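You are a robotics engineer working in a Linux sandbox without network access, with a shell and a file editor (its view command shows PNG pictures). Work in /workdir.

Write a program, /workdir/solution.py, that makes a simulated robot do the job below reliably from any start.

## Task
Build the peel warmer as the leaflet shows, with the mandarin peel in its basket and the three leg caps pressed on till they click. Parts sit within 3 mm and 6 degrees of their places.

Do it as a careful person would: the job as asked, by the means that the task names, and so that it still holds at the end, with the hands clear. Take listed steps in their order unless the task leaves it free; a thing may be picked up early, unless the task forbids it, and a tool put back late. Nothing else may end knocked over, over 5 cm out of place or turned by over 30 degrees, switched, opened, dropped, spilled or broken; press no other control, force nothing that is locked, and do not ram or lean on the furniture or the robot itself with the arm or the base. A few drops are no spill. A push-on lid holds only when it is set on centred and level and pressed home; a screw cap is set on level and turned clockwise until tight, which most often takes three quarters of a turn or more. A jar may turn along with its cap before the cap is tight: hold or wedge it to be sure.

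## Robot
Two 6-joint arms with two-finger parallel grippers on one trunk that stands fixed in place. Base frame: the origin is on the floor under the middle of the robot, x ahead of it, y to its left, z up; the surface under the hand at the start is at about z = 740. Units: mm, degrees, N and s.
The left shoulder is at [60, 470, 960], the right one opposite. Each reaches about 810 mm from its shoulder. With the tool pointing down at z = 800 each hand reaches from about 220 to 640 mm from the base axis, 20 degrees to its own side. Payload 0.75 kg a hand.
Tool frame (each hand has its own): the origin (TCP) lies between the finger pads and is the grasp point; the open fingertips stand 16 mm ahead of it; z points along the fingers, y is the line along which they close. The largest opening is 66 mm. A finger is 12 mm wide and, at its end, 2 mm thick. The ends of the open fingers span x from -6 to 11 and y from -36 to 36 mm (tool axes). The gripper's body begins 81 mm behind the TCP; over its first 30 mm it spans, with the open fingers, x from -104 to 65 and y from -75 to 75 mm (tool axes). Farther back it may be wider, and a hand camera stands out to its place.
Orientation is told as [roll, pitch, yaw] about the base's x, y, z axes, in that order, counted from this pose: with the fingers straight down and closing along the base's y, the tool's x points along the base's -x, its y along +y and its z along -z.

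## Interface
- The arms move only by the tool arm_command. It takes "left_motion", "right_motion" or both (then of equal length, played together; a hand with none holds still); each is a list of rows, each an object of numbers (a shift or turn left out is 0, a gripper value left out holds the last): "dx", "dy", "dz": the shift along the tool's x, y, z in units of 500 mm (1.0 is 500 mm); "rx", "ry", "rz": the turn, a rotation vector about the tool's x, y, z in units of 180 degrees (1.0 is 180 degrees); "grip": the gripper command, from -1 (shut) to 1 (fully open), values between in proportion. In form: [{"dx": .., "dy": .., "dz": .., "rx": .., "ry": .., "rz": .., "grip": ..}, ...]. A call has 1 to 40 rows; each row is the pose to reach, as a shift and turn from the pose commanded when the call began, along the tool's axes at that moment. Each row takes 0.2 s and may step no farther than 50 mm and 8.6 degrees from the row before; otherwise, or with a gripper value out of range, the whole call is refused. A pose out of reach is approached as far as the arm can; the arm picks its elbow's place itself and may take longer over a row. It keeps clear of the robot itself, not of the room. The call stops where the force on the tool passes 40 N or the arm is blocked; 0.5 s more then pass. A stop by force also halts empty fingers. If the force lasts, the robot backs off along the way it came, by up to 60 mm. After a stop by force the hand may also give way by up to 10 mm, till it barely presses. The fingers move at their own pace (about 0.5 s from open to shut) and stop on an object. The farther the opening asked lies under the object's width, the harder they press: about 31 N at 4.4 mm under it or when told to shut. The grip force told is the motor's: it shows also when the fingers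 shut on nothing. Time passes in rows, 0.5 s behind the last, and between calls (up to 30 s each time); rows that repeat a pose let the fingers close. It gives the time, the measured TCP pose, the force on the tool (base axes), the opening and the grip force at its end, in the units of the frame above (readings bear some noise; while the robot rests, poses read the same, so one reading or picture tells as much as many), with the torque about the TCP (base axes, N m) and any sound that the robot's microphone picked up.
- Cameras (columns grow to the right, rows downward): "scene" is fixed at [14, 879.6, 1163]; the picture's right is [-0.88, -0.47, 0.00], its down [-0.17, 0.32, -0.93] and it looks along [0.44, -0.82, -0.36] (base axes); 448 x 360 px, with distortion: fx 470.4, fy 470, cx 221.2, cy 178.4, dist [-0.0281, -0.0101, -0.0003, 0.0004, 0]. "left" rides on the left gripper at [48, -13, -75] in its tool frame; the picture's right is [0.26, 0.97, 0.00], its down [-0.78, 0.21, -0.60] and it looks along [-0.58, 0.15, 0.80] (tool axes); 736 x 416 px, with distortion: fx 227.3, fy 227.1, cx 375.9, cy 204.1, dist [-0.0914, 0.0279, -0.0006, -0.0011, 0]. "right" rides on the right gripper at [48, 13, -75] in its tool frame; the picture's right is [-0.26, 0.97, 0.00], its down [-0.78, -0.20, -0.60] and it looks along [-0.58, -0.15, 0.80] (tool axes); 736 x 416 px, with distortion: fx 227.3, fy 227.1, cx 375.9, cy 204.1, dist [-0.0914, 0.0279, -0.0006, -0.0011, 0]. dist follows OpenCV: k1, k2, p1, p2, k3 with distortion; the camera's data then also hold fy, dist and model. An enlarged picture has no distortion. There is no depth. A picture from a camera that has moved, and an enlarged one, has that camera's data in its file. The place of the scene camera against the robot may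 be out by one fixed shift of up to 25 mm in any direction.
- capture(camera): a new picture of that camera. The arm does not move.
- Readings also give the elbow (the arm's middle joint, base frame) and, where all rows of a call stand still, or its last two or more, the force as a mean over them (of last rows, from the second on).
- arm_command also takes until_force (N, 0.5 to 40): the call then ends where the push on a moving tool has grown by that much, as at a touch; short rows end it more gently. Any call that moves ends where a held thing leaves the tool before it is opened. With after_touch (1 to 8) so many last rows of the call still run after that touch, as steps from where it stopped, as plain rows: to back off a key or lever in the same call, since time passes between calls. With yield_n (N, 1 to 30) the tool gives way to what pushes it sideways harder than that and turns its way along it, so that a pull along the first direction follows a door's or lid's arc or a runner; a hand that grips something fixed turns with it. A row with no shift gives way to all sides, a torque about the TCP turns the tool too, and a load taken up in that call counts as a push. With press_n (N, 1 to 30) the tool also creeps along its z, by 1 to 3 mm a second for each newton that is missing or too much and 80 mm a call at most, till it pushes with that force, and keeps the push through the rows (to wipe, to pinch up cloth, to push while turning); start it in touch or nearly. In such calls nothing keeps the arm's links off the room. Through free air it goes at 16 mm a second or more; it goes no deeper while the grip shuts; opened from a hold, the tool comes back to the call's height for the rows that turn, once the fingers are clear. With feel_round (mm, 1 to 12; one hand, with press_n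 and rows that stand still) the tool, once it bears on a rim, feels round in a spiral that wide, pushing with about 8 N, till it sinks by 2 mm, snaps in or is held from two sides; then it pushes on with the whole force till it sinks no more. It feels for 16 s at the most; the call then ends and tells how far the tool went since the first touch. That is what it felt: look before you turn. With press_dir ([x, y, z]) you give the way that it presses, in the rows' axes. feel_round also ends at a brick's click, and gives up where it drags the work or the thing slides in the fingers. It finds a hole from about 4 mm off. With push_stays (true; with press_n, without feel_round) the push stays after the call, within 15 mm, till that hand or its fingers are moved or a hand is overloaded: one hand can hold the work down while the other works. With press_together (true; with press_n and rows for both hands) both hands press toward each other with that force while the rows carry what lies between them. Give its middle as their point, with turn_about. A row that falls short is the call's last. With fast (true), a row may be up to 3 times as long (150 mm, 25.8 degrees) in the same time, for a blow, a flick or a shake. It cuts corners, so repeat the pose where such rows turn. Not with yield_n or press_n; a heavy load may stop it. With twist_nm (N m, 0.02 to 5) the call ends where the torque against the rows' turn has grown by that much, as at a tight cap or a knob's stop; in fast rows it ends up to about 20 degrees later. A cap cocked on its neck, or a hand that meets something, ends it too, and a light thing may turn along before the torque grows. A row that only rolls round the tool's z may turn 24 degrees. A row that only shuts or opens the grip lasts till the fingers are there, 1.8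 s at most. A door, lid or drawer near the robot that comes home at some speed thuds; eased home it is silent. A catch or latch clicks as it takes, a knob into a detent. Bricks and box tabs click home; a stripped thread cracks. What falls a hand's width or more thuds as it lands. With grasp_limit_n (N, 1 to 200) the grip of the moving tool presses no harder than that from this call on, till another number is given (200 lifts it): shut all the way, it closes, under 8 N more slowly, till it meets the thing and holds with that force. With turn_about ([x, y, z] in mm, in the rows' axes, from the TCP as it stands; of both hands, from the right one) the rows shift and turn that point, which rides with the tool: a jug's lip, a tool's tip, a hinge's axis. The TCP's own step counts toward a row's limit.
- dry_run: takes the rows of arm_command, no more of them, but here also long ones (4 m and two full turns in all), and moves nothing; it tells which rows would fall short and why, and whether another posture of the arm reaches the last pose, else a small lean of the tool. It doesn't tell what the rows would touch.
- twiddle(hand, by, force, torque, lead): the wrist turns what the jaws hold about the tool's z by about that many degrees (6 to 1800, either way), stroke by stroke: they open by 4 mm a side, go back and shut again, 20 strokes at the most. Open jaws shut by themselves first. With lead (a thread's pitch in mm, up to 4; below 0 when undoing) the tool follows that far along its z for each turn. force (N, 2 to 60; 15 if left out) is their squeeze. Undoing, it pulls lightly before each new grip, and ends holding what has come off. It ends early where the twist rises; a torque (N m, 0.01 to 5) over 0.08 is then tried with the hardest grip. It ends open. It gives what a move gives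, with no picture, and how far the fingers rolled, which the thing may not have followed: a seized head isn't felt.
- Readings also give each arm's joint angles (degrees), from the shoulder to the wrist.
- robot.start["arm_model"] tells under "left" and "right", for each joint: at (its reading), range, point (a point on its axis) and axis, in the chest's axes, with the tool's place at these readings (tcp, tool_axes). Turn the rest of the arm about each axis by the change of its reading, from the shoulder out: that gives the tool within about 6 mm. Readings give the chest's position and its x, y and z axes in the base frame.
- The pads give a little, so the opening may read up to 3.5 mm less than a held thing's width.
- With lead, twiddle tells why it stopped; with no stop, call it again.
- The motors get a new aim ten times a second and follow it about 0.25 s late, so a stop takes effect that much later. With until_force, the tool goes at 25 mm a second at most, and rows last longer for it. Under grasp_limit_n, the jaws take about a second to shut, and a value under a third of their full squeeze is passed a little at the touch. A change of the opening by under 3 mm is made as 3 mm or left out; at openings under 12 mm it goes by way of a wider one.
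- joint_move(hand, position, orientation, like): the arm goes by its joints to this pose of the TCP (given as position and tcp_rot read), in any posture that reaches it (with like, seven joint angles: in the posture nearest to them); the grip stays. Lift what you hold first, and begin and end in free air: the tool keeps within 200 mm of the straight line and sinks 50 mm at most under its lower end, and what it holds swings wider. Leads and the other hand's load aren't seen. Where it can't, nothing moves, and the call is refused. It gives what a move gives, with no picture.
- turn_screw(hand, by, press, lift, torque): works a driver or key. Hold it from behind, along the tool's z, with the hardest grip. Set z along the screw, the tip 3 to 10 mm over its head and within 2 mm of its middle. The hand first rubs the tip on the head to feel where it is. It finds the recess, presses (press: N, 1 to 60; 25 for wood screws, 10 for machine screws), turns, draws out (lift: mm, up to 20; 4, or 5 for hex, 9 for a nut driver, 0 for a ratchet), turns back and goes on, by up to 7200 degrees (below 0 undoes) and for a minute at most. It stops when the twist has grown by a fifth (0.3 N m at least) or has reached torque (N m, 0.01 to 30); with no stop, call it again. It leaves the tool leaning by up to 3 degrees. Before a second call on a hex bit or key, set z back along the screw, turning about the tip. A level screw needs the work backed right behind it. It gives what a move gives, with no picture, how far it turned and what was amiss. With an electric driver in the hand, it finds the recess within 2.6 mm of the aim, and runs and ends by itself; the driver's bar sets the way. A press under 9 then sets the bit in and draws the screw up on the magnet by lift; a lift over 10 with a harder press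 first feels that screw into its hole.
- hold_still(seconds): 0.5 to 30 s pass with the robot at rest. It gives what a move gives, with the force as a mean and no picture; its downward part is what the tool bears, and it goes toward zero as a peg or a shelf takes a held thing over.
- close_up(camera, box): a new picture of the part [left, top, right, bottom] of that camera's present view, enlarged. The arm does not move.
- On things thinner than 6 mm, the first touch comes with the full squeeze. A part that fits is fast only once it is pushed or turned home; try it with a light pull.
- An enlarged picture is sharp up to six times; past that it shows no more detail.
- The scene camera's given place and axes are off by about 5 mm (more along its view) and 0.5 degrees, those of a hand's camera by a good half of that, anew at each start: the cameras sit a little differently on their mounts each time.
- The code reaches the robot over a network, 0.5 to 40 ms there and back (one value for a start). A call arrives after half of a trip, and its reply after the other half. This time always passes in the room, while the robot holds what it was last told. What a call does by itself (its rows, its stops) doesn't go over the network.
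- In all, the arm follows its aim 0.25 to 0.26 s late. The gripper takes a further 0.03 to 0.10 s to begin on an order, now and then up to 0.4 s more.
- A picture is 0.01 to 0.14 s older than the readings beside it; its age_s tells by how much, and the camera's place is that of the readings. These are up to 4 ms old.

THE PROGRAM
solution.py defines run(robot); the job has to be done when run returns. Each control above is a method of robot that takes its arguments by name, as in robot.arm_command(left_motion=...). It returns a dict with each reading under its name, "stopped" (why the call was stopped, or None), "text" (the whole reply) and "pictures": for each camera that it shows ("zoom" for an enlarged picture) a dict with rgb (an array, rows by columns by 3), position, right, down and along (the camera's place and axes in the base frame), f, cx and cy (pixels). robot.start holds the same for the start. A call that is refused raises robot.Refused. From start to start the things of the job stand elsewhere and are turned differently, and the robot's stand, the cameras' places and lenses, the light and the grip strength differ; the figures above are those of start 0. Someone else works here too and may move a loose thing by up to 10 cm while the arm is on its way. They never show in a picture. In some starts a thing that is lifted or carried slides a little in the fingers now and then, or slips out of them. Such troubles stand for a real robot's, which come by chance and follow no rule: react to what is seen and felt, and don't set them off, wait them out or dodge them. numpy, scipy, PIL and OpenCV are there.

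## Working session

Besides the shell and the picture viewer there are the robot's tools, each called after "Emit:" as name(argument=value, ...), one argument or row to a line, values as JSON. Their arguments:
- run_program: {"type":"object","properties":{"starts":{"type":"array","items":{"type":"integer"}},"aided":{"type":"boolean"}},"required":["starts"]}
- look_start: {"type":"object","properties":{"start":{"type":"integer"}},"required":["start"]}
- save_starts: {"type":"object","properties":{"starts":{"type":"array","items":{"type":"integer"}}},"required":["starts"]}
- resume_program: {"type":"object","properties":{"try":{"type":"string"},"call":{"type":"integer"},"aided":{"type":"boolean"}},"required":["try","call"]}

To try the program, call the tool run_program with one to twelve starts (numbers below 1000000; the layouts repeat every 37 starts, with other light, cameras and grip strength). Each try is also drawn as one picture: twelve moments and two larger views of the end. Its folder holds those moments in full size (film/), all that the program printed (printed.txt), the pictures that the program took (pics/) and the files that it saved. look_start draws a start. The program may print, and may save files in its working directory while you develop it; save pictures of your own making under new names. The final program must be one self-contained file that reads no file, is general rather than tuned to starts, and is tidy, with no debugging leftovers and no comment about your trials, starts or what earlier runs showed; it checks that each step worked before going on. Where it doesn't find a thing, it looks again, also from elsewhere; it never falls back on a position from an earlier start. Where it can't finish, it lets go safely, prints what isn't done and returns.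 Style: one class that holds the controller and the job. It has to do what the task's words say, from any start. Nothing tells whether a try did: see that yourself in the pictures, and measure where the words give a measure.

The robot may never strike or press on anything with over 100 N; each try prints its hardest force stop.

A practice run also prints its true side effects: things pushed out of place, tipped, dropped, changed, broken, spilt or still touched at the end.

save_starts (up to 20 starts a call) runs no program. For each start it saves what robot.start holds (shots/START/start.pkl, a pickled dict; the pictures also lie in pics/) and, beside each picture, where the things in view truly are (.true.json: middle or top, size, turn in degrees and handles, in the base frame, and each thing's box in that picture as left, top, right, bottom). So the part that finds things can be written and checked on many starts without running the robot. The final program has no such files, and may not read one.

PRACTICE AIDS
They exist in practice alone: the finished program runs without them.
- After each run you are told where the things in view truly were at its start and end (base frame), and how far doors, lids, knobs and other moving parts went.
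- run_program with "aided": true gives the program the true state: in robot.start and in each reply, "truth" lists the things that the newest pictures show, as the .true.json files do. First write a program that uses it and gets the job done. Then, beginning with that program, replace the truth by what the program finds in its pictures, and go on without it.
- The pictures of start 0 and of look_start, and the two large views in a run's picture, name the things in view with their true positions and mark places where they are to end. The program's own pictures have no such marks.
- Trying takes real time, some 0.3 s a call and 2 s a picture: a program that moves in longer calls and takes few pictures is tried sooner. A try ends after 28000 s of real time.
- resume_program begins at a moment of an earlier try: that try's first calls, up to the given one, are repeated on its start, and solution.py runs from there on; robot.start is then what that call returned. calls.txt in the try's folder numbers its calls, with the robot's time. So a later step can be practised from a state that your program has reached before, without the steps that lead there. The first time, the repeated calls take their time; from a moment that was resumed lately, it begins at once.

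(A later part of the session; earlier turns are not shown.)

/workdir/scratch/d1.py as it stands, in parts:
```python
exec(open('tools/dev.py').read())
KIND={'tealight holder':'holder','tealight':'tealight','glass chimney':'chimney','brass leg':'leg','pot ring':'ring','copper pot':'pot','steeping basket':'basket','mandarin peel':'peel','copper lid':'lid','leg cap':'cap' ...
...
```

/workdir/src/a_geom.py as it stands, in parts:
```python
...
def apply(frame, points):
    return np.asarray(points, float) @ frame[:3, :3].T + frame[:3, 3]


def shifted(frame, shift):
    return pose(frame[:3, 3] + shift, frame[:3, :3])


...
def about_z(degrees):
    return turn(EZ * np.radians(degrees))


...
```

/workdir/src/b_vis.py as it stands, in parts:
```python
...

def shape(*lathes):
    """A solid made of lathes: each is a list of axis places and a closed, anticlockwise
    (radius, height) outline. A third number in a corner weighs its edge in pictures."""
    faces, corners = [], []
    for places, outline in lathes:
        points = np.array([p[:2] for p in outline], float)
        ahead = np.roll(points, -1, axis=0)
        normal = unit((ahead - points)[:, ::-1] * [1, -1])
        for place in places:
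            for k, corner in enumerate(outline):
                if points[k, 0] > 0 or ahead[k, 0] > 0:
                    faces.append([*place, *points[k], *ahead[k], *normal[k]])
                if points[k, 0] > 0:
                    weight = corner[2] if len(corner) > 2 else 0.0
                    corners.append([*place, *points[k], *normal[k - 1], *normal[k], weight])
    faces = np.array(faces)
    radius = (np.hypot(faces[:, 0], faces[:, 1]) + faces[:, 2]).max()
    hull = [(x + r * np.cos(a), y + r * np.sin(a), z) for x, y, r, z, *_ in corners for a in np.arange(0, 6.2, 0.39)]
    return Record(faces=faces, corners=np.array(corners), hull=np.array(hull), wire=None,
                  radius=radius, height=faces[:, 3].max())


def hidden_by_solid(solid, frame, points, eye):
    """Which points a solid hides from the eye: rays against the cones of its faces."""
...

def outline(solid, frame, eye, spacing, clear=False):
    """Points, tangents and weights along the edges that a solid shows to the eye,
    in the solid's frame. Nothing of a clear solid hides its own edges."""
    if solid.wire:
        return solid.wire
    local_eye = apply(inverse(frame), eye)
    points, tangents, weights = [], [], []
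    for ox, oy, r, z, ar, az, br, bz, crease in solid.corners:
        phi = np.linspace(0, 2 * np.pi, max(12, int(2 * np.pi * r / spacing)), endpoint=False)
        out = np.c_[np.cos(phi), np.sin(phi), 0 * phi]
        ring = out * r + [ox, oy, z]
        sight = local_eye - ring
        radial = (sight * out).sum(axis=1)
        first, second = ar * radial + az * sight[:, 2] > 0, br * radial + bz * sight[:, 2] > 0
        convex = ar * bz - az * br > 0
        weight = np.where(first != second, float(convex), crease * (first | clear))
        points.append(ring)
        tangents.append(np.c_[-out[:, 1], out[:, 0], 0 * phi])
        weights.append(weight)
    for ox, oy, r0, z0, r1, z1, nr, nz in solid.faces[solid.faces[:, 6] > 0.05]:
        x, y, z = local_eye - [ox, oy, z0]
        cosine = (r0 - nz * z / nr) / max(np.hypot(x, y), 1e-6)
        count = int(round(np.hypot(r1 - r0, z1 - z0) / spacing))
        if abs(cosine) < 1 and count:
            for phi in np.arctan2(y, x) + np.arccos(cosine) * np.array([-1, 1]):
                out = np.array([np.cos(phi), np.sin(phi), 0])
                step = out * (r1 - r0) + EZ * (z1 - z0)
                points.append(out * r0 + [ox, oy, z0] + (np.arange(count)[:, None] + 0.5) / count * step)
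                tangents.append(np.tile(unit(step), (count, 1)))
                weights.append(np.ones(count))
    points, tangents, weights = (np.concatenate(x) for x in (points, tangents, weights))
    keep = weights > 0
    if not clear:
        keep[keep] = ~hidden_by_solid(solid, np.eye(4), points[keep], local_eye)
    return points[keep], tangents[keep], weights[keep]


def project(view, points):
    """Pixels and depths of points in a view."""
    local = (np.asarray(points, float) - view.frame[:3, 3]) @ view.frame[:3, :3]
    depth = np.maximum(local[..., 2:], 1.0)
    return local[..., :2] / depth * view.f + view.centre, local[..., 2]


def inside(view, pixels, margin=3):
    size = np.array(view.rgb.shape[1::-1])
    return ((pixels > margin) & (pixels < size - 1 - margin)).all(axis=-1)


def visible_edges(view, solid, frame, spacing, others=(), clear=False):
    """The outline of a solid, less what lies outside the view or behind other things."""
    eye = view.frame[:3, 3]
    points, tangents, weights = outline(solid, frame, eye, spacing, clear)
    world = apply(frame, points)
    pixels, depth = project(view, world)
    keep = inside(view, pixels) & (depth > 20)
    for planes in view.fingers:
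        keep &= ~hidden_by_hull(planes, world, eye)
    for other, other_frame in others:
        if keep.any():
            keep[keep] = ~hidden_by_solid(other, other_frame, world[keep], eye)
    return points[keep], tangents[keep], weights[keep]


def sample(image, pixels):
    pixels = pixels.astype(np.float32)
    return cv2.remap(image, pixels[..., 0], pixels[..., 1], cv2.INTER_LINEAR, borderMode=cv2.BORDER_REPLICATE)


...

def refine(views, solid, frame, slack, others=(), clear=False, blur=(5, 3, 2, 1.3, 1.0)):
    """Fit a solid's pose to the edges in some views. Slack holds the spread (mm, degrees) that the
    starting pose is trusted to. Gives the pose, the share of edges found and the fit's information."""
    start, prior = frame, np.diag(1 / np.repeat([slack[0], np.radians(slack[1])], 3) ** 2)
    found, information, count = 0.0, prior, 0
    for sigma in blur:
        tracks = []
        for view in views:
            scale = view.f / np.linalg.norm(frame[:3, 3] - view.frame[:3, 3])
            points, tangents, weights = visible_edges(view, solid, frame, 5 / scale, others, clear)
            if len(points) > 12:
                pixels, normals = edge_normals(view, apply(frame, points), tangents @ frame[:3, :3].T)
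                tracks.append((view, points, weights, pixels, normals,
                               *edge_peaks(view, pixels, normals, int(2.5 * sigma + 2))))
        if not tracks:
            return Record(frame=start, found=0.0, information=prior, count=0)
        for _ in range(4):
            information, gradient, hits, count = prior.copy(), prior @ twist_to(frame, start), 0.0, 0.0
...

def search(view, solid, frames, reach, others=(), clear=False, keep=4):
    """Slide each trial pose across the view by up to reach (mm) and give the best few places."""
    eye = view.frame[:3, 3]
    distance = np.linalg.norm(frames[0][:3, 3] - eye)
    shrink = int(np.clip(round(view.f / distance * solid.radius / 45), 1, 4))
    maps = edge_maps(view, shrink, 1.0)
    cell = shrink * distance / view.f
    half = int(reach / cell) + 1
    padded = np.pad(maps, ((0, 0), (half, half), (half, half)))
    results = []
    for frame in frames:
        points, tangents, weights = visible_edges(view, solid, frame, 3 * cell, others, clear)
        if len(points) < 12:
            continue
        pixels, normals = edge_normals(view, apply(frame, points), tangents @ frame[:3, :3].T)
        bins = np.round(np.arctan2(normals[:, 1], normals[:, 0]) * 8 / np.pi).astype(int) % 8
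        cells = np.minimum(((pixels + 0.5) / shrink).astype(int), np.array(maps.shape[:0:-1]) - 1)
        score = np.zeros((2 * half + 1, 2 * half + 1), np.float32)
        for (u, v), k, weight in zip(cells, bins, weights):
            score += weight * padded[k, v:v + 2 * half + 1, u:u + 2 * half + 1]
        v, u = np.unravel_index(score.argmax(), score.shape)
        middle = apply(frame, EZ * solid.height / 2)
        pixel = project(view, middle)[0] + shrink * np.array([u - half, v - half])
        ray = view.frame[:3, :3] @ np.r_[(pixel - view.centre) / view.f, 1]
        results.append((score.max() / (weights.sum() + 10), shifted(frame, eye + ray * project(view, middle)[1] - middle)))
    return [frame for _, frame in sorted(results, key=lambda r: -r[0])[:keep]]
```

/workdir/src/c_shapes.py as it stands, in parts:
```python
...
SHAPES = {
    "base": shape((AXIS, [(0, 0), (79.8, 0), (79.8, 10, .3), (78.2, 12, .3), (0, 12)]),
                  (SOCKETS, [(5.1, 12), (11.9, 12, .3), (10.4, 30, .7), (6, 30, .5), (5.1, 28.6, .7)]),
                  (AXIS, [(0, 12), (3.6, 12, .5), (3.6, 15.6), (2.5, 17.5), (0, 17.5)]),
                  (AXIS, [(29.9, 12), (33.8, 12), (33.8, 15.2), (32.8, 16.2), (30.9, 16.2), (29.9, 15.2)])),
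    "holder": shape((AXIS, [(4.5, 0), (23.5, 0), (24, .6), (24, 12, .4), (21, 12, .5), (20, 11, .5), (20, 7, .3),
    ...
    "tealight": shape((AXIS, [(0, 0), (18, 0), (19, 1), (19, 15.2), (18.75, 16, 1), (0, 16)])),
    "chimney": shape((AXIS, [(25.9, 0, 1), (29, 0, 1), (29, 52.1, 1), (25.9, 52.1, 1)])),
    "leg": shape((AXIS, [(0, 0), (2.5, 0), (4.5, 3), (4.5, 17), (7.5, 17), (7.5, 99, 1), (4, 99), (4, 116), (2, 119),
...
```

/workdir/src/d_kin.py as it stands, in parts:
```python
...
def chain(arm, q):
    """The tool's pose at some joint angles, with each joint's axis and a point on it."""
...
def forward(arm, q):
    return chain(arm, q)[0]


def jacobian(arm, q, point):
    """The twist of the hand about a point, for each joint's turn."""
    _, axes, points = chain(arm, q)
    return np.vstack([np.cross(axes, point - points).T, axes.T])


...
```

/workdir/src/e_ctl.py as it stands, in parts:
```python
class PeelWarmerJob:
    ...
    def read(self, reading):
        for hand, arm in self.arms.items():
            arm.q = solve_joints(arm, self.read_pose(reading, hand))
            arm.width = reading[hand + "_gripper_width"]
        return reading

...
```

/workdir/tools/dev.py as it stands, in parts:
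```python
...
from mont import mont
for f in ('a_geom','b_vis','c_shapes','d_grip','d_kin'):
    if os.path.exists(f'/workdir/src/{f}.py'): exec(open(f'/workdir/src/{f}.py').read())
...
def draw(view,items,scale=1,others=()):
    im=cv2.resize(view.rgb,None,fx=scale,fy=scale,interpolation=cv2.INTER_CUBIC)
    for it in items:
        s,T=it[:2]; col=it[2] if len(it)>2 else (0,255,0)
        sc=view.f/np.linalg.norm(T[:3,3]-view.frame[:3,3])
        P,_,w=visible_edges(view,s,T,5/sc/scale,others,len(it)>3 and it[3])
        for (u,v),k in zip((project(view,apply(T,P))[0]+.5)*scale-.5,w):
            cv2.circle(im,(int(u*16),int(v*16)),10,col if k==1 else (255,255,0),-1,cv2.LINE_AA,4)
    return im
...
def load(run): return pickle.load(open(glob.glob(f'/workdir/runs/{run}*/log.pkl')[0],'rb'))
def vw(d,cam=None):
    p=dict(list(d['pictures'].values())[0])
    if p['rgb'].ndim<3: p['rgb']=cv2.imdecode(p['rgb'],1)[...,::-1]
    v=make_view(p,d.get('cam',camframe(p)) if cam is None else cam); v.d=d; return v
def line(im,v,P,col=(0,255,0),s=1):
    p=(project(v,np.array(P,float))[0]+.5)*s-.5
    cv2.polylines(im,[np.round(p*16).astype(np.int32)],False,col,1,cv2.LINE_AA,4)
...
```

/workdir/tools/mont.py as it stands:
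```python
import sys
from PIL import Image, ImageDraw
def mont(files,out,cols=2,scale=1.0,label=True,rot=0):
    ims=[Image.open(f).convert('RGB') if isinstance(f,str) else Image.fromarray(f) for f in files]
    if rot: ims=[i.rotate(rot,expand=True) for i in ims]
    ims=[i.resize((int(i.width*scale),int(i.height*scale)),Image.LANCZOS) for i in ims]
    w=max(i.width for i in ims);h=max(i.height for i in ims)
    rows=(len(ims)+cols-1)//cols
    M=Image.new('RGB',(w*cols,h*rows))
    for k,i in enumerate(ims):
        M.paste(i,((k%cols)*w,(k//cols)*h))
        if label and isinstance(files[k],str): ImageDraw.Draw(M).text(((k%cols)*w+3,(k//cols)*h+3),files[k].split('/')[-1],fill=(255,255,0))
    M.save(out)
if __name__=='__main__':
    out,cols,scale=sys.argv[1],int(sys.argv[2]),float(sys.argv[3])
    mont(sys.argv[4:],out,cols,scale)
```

View /workdir/scratch/a.png

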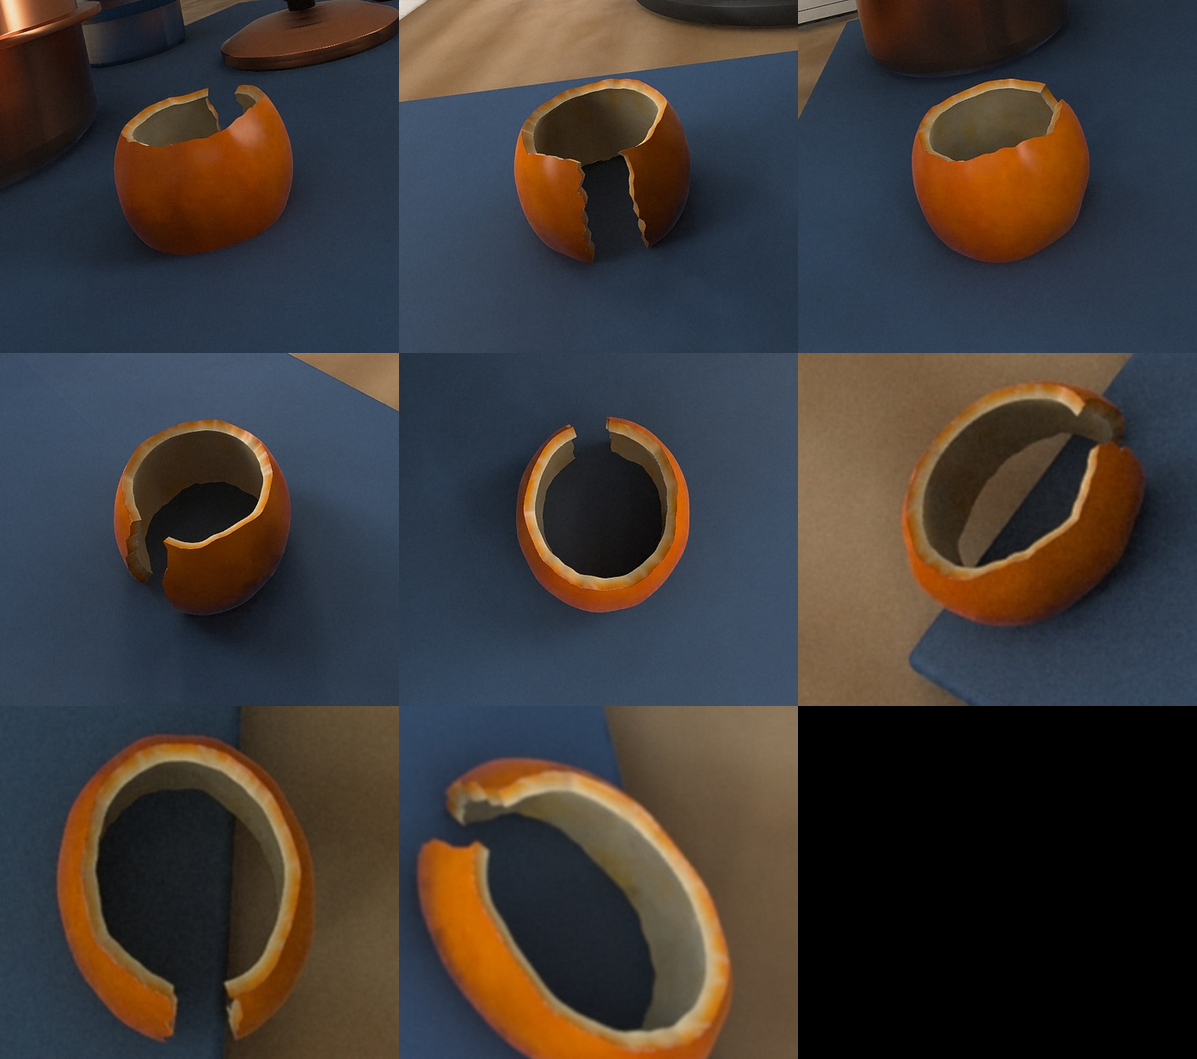

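```bash
cd /workdir; cat > scratch/d2.py <<'E'
exec(open('tools/dev.py').read())
def skin(S,n=60):
    f=S.faces[S.faces[:,7]>-0.5]; area=np.hypot(f[:,4]-f[:,2],f[:,5]-f[:,3])*(f[:,2]+f[:,4]); cum=np.r_[0,np.cumsum(area)]
    t=np.interp((np.arange(n)+.5)/n*cum[-1],cum,np.arange(len(cum))); i=t.astype(int); u=t-i; ph=np.arange(n)*2.4
    r=f[i,2]+u*(f[i,4]-f[i,2]); return np.c_[f[i,0]+r*np.cos(ph),f[i,1]+r*np.sin(ph),f[i,3]+u*(f[i,5]-f[i,3])]
def usable(v,P):
    px,dep=project(v,P); ok=inside(v,px,6)&(dep>50)&((px[:,1]<150)|((np.abs(px[:,0]-376)>225)&(px[:,1]<300)))
    return px,ok
data={}; refs=[]
for s in (2,5,7,17,23,29,30,4,6,11,27,36):
    L=pickle.load(open(f'runs/014_start{s}/log.pkl','rb')); F=pickle.load(open(f'scratch/fit_{s}.pkl','rb'))
    B=[d for d in L if 'base' in d][0]['base']; off=L[-1]['off']
    boards=[t for t in L[-1]['alltruth'] if 'board' in t['name']]
    items=[(k,T) for k,T,f,n,c in F]+[('base',B)]
    for d in L:
        if d['tag']!='wide' or d['call']!='capture': continue
        v=vw(d); eye=v.frame[:3,3]
        g=np.array([(x,y,B[2,3]) for x in range(270,760,7) for y in range(-600,600,7)],float); px,ok=usable(v,g); g,px=g[ok],px[ok]
        col=sample(v.smooth,px[None])[0]; w=col[(col[:,0]>1.2*col[:,2])]; ref=np.median(w,0); refs.append((s,d['h'],*ref))
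        def add(k,px):
            if len(px): data.setdefault(k,[]).append(sample(v.smooth,px[None])[0]/ref)
        def free(P,me=None,grow=True):
            ok=np.ones(len(P),bool)
            for k,T in items:
                if T is me or not len(P): continue
                for e in ([0,0,0],[6,0,0],[-6,0,0],[0,6,0],[0,-6,0]): ok&=~hidden_by_solid(SHAPES[k],shifted(T,e),P,eye)
            return ok
        inb=np.full(len(g),99.)
        for t in boards:
            l=np.abs((g-np.array(t['centre'])-off)@about_z(t['yaw']+90)); inb=np.minimum(inb,np.maximum(l[:,0]-145,l[:,1]-150))
        fr=free(g); leaf=(g[:,0]>B[0,3]+85)&(np.abs(g[:,1]-B[1,3])<330)
        add('wood',px[fr&(inb>25)&~leaf]); add('board',px[fr&(inb<-15)])
        lp=(g[:,0]>B[0,3]+140)&(np.abs(g[:,1]-B[1,3])<80)&fr; add('paper',px[lp])
        for k,T in items:
            S=SHAPES[k]; T2=refine([v],S,T,(4,1),clear=k=='chimney',blur=(3,2,1.3))
            if T2.found<.3: continue
            P=apply(T2.frame,skin(S,300)*[.88 if k not in('ring','base') else 1]*1); p,ok=usable(v,P); ok&=free(P,T); add(k,p[ok])
pickle.dump({k:np.concatenate(x) for k,x in data.items()},open('scratch/col.pkl','wb'))
for k,x in data.items(): x=np.concatenate(x); print(k,len(x),np.median(x,0))
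R=np.array([r[2:] for r in refs]).reshape(12,2,4,3); print(np.round(R[:5]).astype(int).reshape(10,-1))
E
python scratch/d2.py; cat > scratch/v5.py <<'E'
exec(open('tools/dev.py').read())
D=pickle.load(open('scratch/col.pkl','rb')); ims=[]
for k,x in D.items():
    x=x[np.random.permutation(len(x))[:3000]]; l=np.log(x+.1); a=l[:,0]-l[:,2]; b=l[:,1]-(l[:,0]+l[:,2])/2; c=l.mean(1)
    im=np.full((200,440,3),255,np.uint8)
    for off in(0,220):
        cv2.line(im,(off+110,0),(off+110,200),(220,220,220)); cv2.line(im,(off,80),(off+210,80),(220,220,220))
    for i in range(len(x)):
        col=tuple(int(t) for t in np.clip(x[i]*[150,120,85],0,235)); cv2.circle(im,(int(110+a[i]*55),int(80-b[i]*110)),1,col,-1); cv2.circle(im,(int(330+a[i]*55),int(80-c[i]*55)),1,col,-1)
    cv2.putText(im,k,(2,14),0,.5,(0,0,0)); ims.append(im)
mont(ims,'scratch/a.png',3)
E
python scratch/v5.py
```

```text
wood 134557 [1.03 1.04 1.05]
board 93197 [0.41 0.71 1.36]
holder 11599 [0.42 0.91 1.27]
tealight 9851 [1.41 1.74 2.28]
chimney 9814 [0.65 0.86 1.28]
leg 27264 [0.42 0.5  0.46]
ring 11694 [0.33 0.45 0.68]
pot 8802 [0.74 0.41 0.32]
basket 8117 [0.53 0.65 0.96]
peel 11402 [0.83 0.69 0.53]
lid 14721 [0.89 0.67 0.62]
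cap 32463 [0.82 0.42 0.58]
base 9918 [0.34 0.43 0.58]
paper 951 [1.22 1.5  1.98]
[[138 108  75 126  97  64 179 132  86 150 116  79]
 [133 107  78 123  96  66 102  80  55  97  74  51]
 [ 96  83  58  95  81  56 121 102  71 115  98  67]
 [104  84  56  99  78  50 106  85  56  95  76  50]
 [120 102  75 115  97  69 142 120  86 127 107  76]
 [117  97  69 128 106  74 115  95  67 108  90  63]
 [136 106  77 131 103  74 162 128  91 159 125  90]
 [157 126  93 145 114  82 114  90  65 126  99  72]
 [139 112  81 135 108  77 161 130  93 145 115  82]
 [147 118  84 125  98  68 110  85  58 104  82  60]]
```

View /workdir/scratch/a.png

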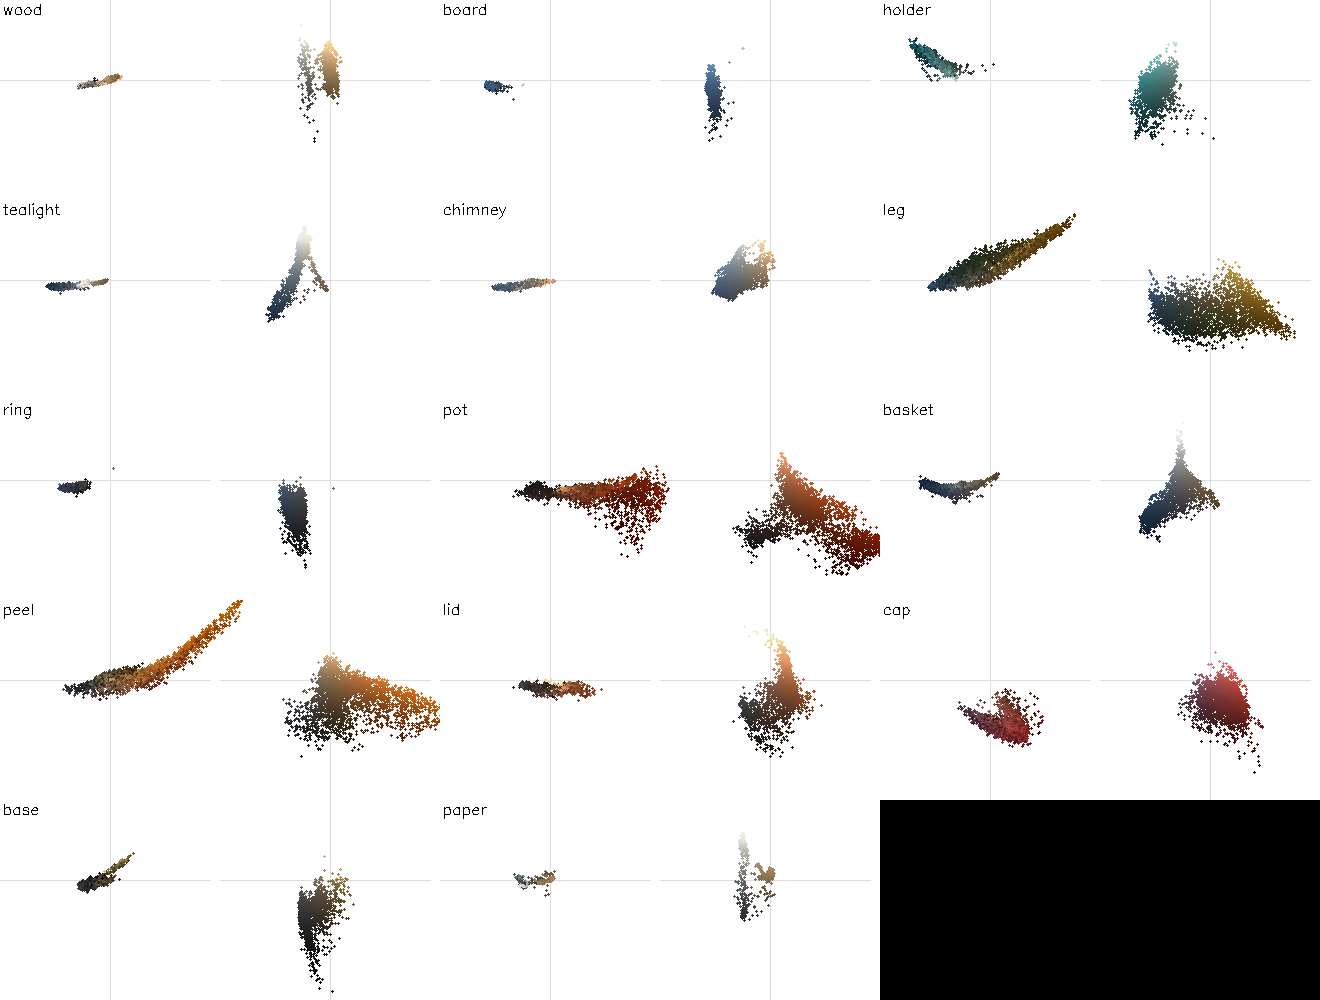

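```bash
cd /workdir; cat > scratch/d3.py <<'E'
exec(open('tools/dev.py').read())
arm=Record(shoulder=np.array([60,470,960.]),links=np.array([305.85,300,199.75]))
def torque(q):
    tool, axes, points = chain(arm, q)
    centres = np.array([(points[1] + points[2]) / 2, (points[2] + points[3]) / 2, tool[:3, 3] - 110 * tool[:3, 2]])
    carried = np.array([[1, 1, 1], [0, 1, 1], [0, 0, 1], [0, 0, 1]])
    levers = carried @ centres - carried.sum(axis=1)[:, None] * points[1:5]
    return np.r_[0,0.009 * (axes[1:5, 1] * levers[:, 0] - axes[1:5, 0] * levers[:, 1]),0]
rows=[]
for s in (2,5,7,17,23,29,30,4,6,11,27,36):
    L=pickle.load(open(f'runs/014_start{s}/log.pkl','rb'))
    for d in L:
        if 'aims' in d and d['sendargs'][0] and d['sendargs'][0][1]>=3:
            way=np.degrees(d['aims'][-1]-d['aims'][-2]); rows.append((s,d['h']=='left',way,np.degrees(d['aim']-d['q']),torque(d['q'])))
W,Lg,T=(np.array([r[k] for r in rows]) for k in(2,3,4)); G=np.array([r[0]*2+r[1] for r in rows])
ims=[]
for j in range(6):
    im=np.full((300,400,3),255,np.uint8); cv2.line(im,(0,100),(400,100),(200,200,200))
    for sg in(-1,1):
        m=W[:,j]*sg>2; A=np.c_[np.ones(m.sum()),T[m,j]]; c=np.linalg.lstsq(A,Lg[m,j],rcond=None)[0]; e=Lg[m,j]-A@c
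        e2=np.array([e[i]-e[G[m]==G[m][i]].mean() for i in range(len(e))])
        print(j,sg,m.sum(),c,'sd %.2f within %.2f'%(e.std(),e2.std()),'T range',T[m,j].min().round(1),T[m,j].max().round(1))
        for t,l,w in zip(T[m,j],Lg[m,j],W[m,j]): cv2.circle(im,(int(60+t*40) if j in(1,2) else int(200+np.clip(w,-90,90)*2),int(100-l*70)),2,(255,0,0) if sg>0 else (0,0,255),-1)
    ims.append(im)
mont(ims,'scratch/a.png',3)
E
python scratch/d3.py
```

```text
0 -1 126 [-0.04  0.  ] sd 0.18 within 0.16 T range 0.0 0.0
0 1 132 [0.07 0.  ] sd 0.19 within 0.18 T range 0.0 0.0
1 -1 88 [-0.19 -0.21] sd 0.14 within 0.12 T range 3.5 8.6
1 1 154 [ 0.05 -0.05] sd 0.24 within 0.22 T range 4.2 10.3
2 -1 157 [-0.87  0.01] sd 0.41 within 0.39 T range 3.6 4.4
2 1 86 [ 0.56 -0.17] sd 0.21 within 0.18 T range 3.1 4.3
3 -1 108 [-0.16 -0.47] sd 0.31 within 0.27 T range -0.5 0.5
3 1 108 [ 0.13 -0.72] sd 0.29 within 0.25 T range -0.5 0.4
4 -1 138 [-0.2  -0.26] sd 0.30 within 0.28 T range -0.3 0.5
4 1 77 [ 0.2  -0.17] sd 0.26 within 0.22 T range -0.3 0.3
5 -1 118 [-0.19  0.  ] sd 0.34 within 0.30 T range 0.0 0.0
5 1 121 [0.17 0.  ] sd 0.34 within 0.31 T range 0.0 0.0
```

View /workdir/scratch/a.png

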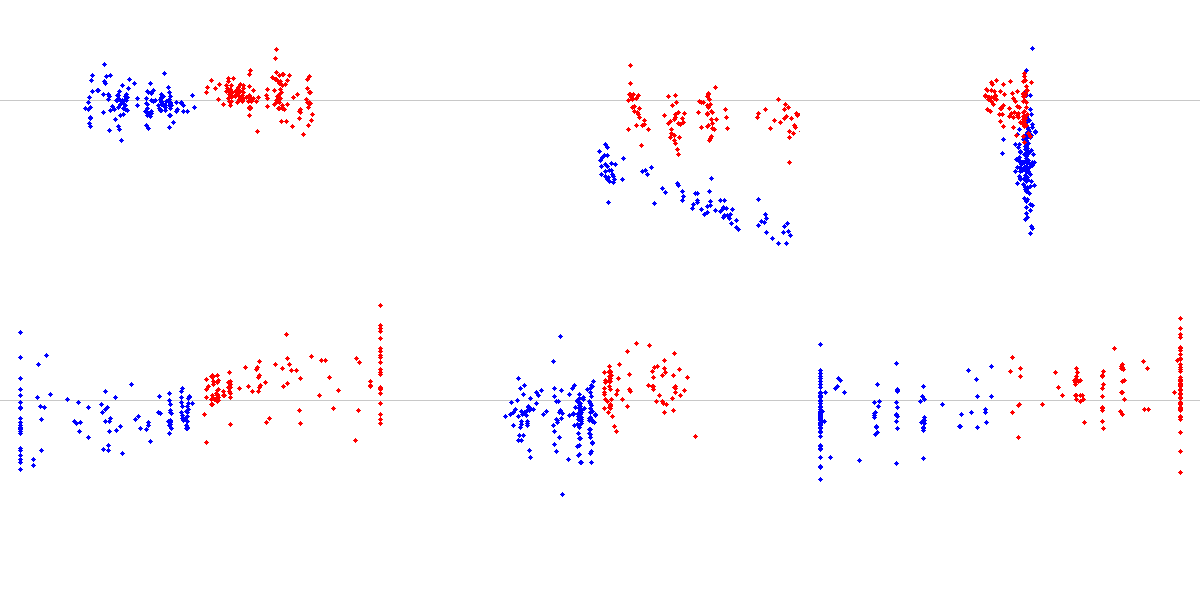

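```bash
cd /workdir; cat > scratch/d4.py <<'E'
exec(open('tools/dev.py').read())
arm=Record(shoulder=np.array([60,470,960.]),links=np.array([305.85,300,199.75]))
L=pickle.load(open('runs/012_start22/log.pkl','rb'))
X=[];Y=[]
for d in L:
    if 'z' in d and not d['stopped']:
        q=d['q']; J=jacobian(arm,q,forward(arm,q)[:3,3]); w=np.r_[d['left_ft_force'],np.array(d['left_torque'])*1000]
        X.append(np.degrees(d['aim']-q)); Y.append(-J.T@w/1000)
X,Y=np.array(X),np.array(Y)
ok=np.abs(X).max(1)<8
for j in range(6):
    c=np.polyfit(X[ok,j],Y[ok,j],1); print(j,'Nm/deg %.3f off %.2f'%tuple(c),'res %.3f'%(Y[ok,j]-np.polyval(c,X[ok,j])).std(),'range',X[ok,j].min().round(2),X[ok,j].max().round(2))
print(np.c_[X,Y][:13])
for d in L:
    if d.get('stopped') or d.get('sound') or d.get('sounds'): print({k:v for k,v in d.items() if k in('stopped','sound','sounds')})
print(L[-1].keys())
E
python scratch/d4.py
```

```text
0 Nm/deg 2.017 off -0.14 res 0.304 range -0.27 0.18
1 Nm/deg 4.540 off 3.99 res 0.652 range -0.65 2.42
2 Nm/deg 1.903 off 1.23 res 1.037 range -0.64 0.29
3 Nm/deg 0.023 off -0.15 res 0.228 range -3.28 2.02
4 Nm/deg 2.414 off 0.24 res 0.490 range -1.56 -0.06
5 Nm/deg 0.016 off -0.01 res 0.049 range -2.35 3.07
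[[ 0.18 -0.65 -0.36 -0.05 -0.06  0.2   0.73 -0.46 -1.95  0.14 -1.35 -0.03]
 [ 0.13 -0.45 -0.31 -0.01 -0.41  0.11  0.23  0.98 -0.01 -0.04 -0.47 -0.07]
 [ 0.16 -0.31 -0.32 -0.11 -0.66  0.2   0.07  1.54 -0.98 -0.09 -1.53 -0.03]
 [ 0.14 -0.11 -0.12 -0.02 -0.84  0.11  0.11  3.4  -0.33 -0.03 -1.73 -0.03]
 [ 0.14  0.18 -0.11 -0.05 -0.94  0.13 -0.35  5.21  0.31 -0.2  -1.91 -0.07]
 [ 0.1   0.45 -0.03  0.04 -1.07  0.01  0.01  6.67  0.69 -0.01 -2.17 -0.01]
 [ 0.11  0.71  0.03  0.03 -1.29  0.02  0.03  7.29  0.13 -0.08 -2.9  -0.05]
 [ 0.11  0.92  0.19 -0.03 -1.37  0.04  0.23  8.81  1.17  0.01 -2.59 -0.03]
 [ 0.11  1.26  0.1   0.06 -1.4  -0.03 -0.09  9.3   0.48 -0.05 -3.39 -0.01]
 [ 0.1   1.51  0.14  0.   -1.4  -0.02 -0.09 10.55  1.01 -0.07 -3.41 -0.04]
 [ 0.09  1.73  0.29  0.07 -1.56  0.01  0.56 11.26  1.15  0.11 -3.54 -0.05]
 [ 0.09  2.02  0.27 -0.01 -1.43  0.05  0.13 12.54  2.21 -0.   -3.13 -0.01]
 [ 0.08  2.42  0.08  0.08 -1.42 -0.04  0.   13.38  1.92 -0.05 -3.68 -0.03]]
{'stopped': 'stopped in row 3 (left hand): the force on the tool passed its limit at 40 N (the readings are from after the stop); the commanded pose is now the measured one'}
dict_keys(['stopped', 'time', 'left_position', 'left_tcp_rot', 'left_ft_force', 'left_torque', 'left_gripper_width', 'left_gripper_force', 'left_joint angles', 'left_elbow', 'right_position', 'right_tcp_rot', 'right_ft_force', 'right_torque', 'right_gripper_width', 'right_gripper_force', 'right_joint angles', 'right_elbow', "left joints allow a turn about the tool's z of", 'stops so far', 'truth', 'pictures', 'call', 'args', 'tag', 'h', 'aim', 'q', 'q0', 'tool', 'lag', 'goal'])
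```

```bash
cd /workdir; python - <<'E'
s=open('src/b_vis.py').read()
s=s.replace("""    return Record(faces=faces, corners=np.array(corners), hull=np.array(hull), wire=None,
                  radius=radius, height=faces[:, 3].max())
""","""    return Record(faces=faces, corners=np.array(corners), hull=np.array(hull), skin=skin(faces), wire=None,
                  clear=clear, radius=radius, height=faces[:, 3].max())


def skin(faces, count=40):
    \"\"\"Points spread evenly over the top and the sides of a solid.\"\"\"
    ox, oy, r0, z0, r1, z1 = faces[faces[:, 7] > -0.5].T[:6]
    area = np.r_[0, np.cumsum(np.hypot(r1 - r0, z1 - z0) * (r0 + r1))]
    share, k = np.modf(np.interp((np.arange(count) + 0.5) / count * area[-1], area, np.arange(len(area))))
    k, phi = k.astype(int), 2.4 * np.arange(count)
    r = r0[k] + share * (r1 - r0)[k]
    return np.c_[ox[k] + r * np.cos(phi), oy[k] + r * np.sin(phi), z0[k] + share * (z1 - z0)[k]]
""")
s=s.replace("def shape(*lathes):","def shape(*lathes, clear=False):")
s=s.replace("def outline(solid, frame, eye, spacing, clear=False):","def outline(solid, frame, eye, spacing):")
s=s.replace("(first | clear)","(first | solid.clear)").replace("    if not clear:\n","    if not solid.clear:\n")
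s=s.replace("spacing, others=(), clear=False):","spacing, others=()):").replace("eye, spacing, clear)","eye, spacing)")
s=s.replace("others=(), clear=False, blur","others=(), blur").replace("5 / scale, others, clear)","5 / scale, others)")
s=s.replace("others=(), clear=False, keep","others=(), keep").replace("3 * cell, others, clear)","3 * cell, others)")
s=s.replace("""    for other, other_frame in others:
        if keep.any():
            keep[keep] = ~hidden_by_solid(other, other_frame, world[keep], eye)""","""    for other in others:
        if keep.any() and not other.solid.clear:
            keep[keep] = ~hidden_by_solid(other.solid, other.frame, world[keep], eye)""")
open('src/b_vis.py','w').write(s)
s=open('src/c_shapes.py').read()
s=s.replace("(25.9, 52.1, 1)])),","(25.9, 52.1, 1)]), clear=True),")
open('src/c_shapes.py','w').write(s)
E
cat > src/c_tint.py <<'E'

# Warmth, greenness and lightness against the table's wood (logarithmic): the mean, then the spread.
MATERIALS = {
    "wood": ((-0.02, 0.0, -0.05), (0.12, 0.03, 0.3)),
    "board": ((-1.05, -0.05, -0.25), (0.11, 0.03, 0.35)),
    "teal": ((-1.0, 0.2, -0.1), (0.2, 0.08, 0.35)),
    "white": ((-0.45, -0.03, 0.55), (0.1, 0.03, 0.2)),
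    "grey": ((-0.55, -0.05, 0.0), (0.22, 0.04, 0.25)),
    "black": ((-0.55, -0.05, -0.7), (0.17, 0.035, 0.28)),
    "brass": ((0.2, 0.2, -0.6), (0.6, 0.14, 0.3)),
    "copper": ((0.6, -0.1, -0.25), (0.45, 0.06, 0.45)),
    "orange": ((1.2, 0.2, -0.2), (0.5, 0.22, 0.25)),
    "red": ((0.35, -0.42, -0.45), (0.25, 0.1, 0.25)),
}


def in_the_clear(view, points):
    """The pixels of some points, and which of them lie in the view clear of the shut gripper."""
    pixels, depth = project(view, points)
    ray = (pixels - view.centre) / view.f
    return pixels, inside(view, pixels) & (depth > 50) & (ray[..., 1] < 0.3 * ray[..., 0] ** 2 - 0.22)


def wood_colour(view, table_points):
    pixels, seen = in_the_clear(view, table_points)
    colours = sample(view.smooth, pixels[seen][None, ::7])[0]
    warm = colours[:, 0] > 1.3 * colours[:, 2]
    return np.median(colours[warm], axis=0) if warm.sum() > 30 else None


def material_maps(view, wood):
    """For each material, how likely each pixel shows it."""
    red, green, blue = cv2.split(np.log(view.smooth / wood.astype(np.float32) + 0.1))
    traits = red - blue, green - (red + blue) / 2, (red + green + blue) / 3
    odds = {name: np.exp(-0.5 * sum(((t - m) / s) ** 2 for t, m, s in zip(traits, mean, spread))) / spread[0] / spread[1]
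            for name, (mean, spread) in MATERIALS.items()}
    total = sum(odds.values()) + 1e-3
    return {name: chance / total for name, chance in odds.items()}


def coverage(view, chances, points):
    """The mean chance over each row of points, and the share of them that is in view."""
    pixels, seen = in_the_clear(view, points)
    return (sample(chances, pixels) * seen).sum(axis=1) / np.maximum(seen.sum(axis=1), 1), seen.mean(axis=1)


def likeness(view, solid, material, places):
    """How much an upright solid of some material, with free table round it, seems to stand at each place."""
    body, seen = coverage(view, view.materials[material], places[:, None] + solid.skin)
    phi = np.arange(16) * np.pi / 8
    around = places[:, None] + (solid.radius + 12) * np.c_[np.cos(phi), np.sin(phi), 0 * phi]
    free = coverage(view, view.materials["wood"] + view.materials["board"], around)[0]
    return body * (free + 0.1) * (seen > 0.85)
E
sed -i "s/'c_shapes','d_grip'/'c_shapes','c_tint','d_grip'/; s/others,len(it)>3 and it\[3\])/others)/" tools/dev.py
cat > scratch/d5.py <<'E'
exec(open('tools/dev.py').read())
MAT=dict(base='black',ring='black',pot='copper',basket='grey',lid='copper',chimney='grey',leg='brass',holder='teal',tealight='white',peel='orange',cap='red')
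KIND={'tealight holder':'holder','tealight':'tealight','glass chimney':'chimney','brass leg':'leg','pot ring':'ring','copper pot':'pot','steeping basket':'basket','mandarin peel':'peel','copper lid':'lid','leg cap':'cap','peel warmer base':'base'}
st={k:dict(true=[],false=[]) for k in MAT}; t0=time.time()
for s in (2,5,7,17,23,29,30,4,6,11,27,36):
    L=pickle.load(open(f'runs/014_start{s}/log.pkl','rb')); off=L[-1]['off']; tb=[d for d in L if 'base' in d][0]['table']
    T=[(KIND[t['name']],np.array(t['centre'])+off) for t in L[-1]['alltruth'] if t['name'] in KIND]
    for n,d in enumerate([d for d in L if d['tag']=='wide' and d['call']=='capture']):
        if n%4>1: continue
        v=vw(d); g=np.array([(x,y,tb+5) for x in range(245,760,5) for y in range(-700,700,5)],float)
        g=g[in_the_clear(v,g)[1]&(np.linalg.norm(g-v.frame[:3,3],axis=1)<520)]
        v.materials=material_maps(v,wood_colour(v,g))
        if (s,n) in((5,1),(29,4)): mont([v.rgb[:240]]+[(255*v.materials[m][:240]).astype(np.uint8) for m in MATERIALS]+[v.rgb[:240]],f'scratch/m{s}.png',3,.6)
        done=[]
        for k,m in MAT.items():
            S=SHAPES[k]; sc=likeness(v,S,m,g)
            for kk,c in T:
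                if kk in done: sc[np.linalg.norm(g[:,:2]-c[:2],axis=1)<SHAPES[kk].radius+S.radius-12]=0
            for i in range(4):
                j=sc.argmax(); dd=min(np.linalg.norm(g[j,:2]-c[:2]) for kk,c in T if kk==k)
                if sc[j]>.03: st[k]['true' if dd<25 else 'false'].append((sc[j],dd,s,n))
                sc[np.linalg.norm(g-g[j],axis=1)<max(2*S.radius,S.height*.7,30)]=0
            done.append(k)
print(time.time()-t0)
for k in MAT:
    t=np.array(st[k]['true']); f=np.array(sorted(st[k]['false'],reverse=True)+[(0,0,0,0)])
    print(k,len(t),'true',np.percentile(t[:,0],[0,10,50]),'err',np.percentile(t[:,1],[50,100]).round(),'false',len(f),f[:8,0])
E
python scratch/d5.py; python tools/mont.py scratch/a.png 1 1 scratch/m5.png scratch/m29.png
```

```text
17.78751540184021
base 28 true [0.49 0.65 0.83] err [ 8. 25.] false 132 [0.75 0.62 0.61 0.61 0.53 0.52 0.46 0.45]
ring 17 true [0.38 0.56 0.95] err [ 7. 22.] false 125 [0.33 0.3  0.28 0.26 0.24 0.24 0.24 0.23]
pot 14 true [0.38 0.39 0.57] err [19. 25.] false 113 [0.49 0.49 0.48 0.48 0.47 0.47 0.47 0.47]
basket 3 true [0.29 0.31 0.36] err [12. 23.] false 190 [0.72 0.54 0.53 0.53 0.52 0.5  0.49 0.49]
lid 22 true [0.61 0.73 0.8 ] err [ 3. 18.] false 95 [0.47 0.4  0.19 0.17 0.17 0.17 0.16 0.16]
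chimney 15 true [0.29 0.4  0.56] err [ 6. 17.] false 178 [0.43 0.38 0.35 0.32 0.32 0.32 0.31 0.29]
leg 38 true [0.08 0.22 0.49] err [11. 24.] false 101 [0.3  0.28 0.28 0.27 0.26 0.26 0.22 0.21]
holder 14 true [0.5  0.61 0.82] err [ 3. 22.] false 24 [0.23 0.14 0.09 0.08 0.07 0.07 0.07 0.06]
tealight 20 true [0.08 0.36 0.65] err [ 4. 22.] false 144 [0.51 0.51 0.5  0.48 0.48 0.46 0.46 0.46]
peel 21 true [0.04 0.06 0.12] err [ 5. 24.] false 67 [0.18 0.16 0.15 0.15 0.15 0.14 0.13 0.13]
cap 59 true [0.16 0.48 0.83] err [ 4. 13.] false 9 [0.04 0.04 0.04 0.04 0.04 0.03 0.03 0.03]
```

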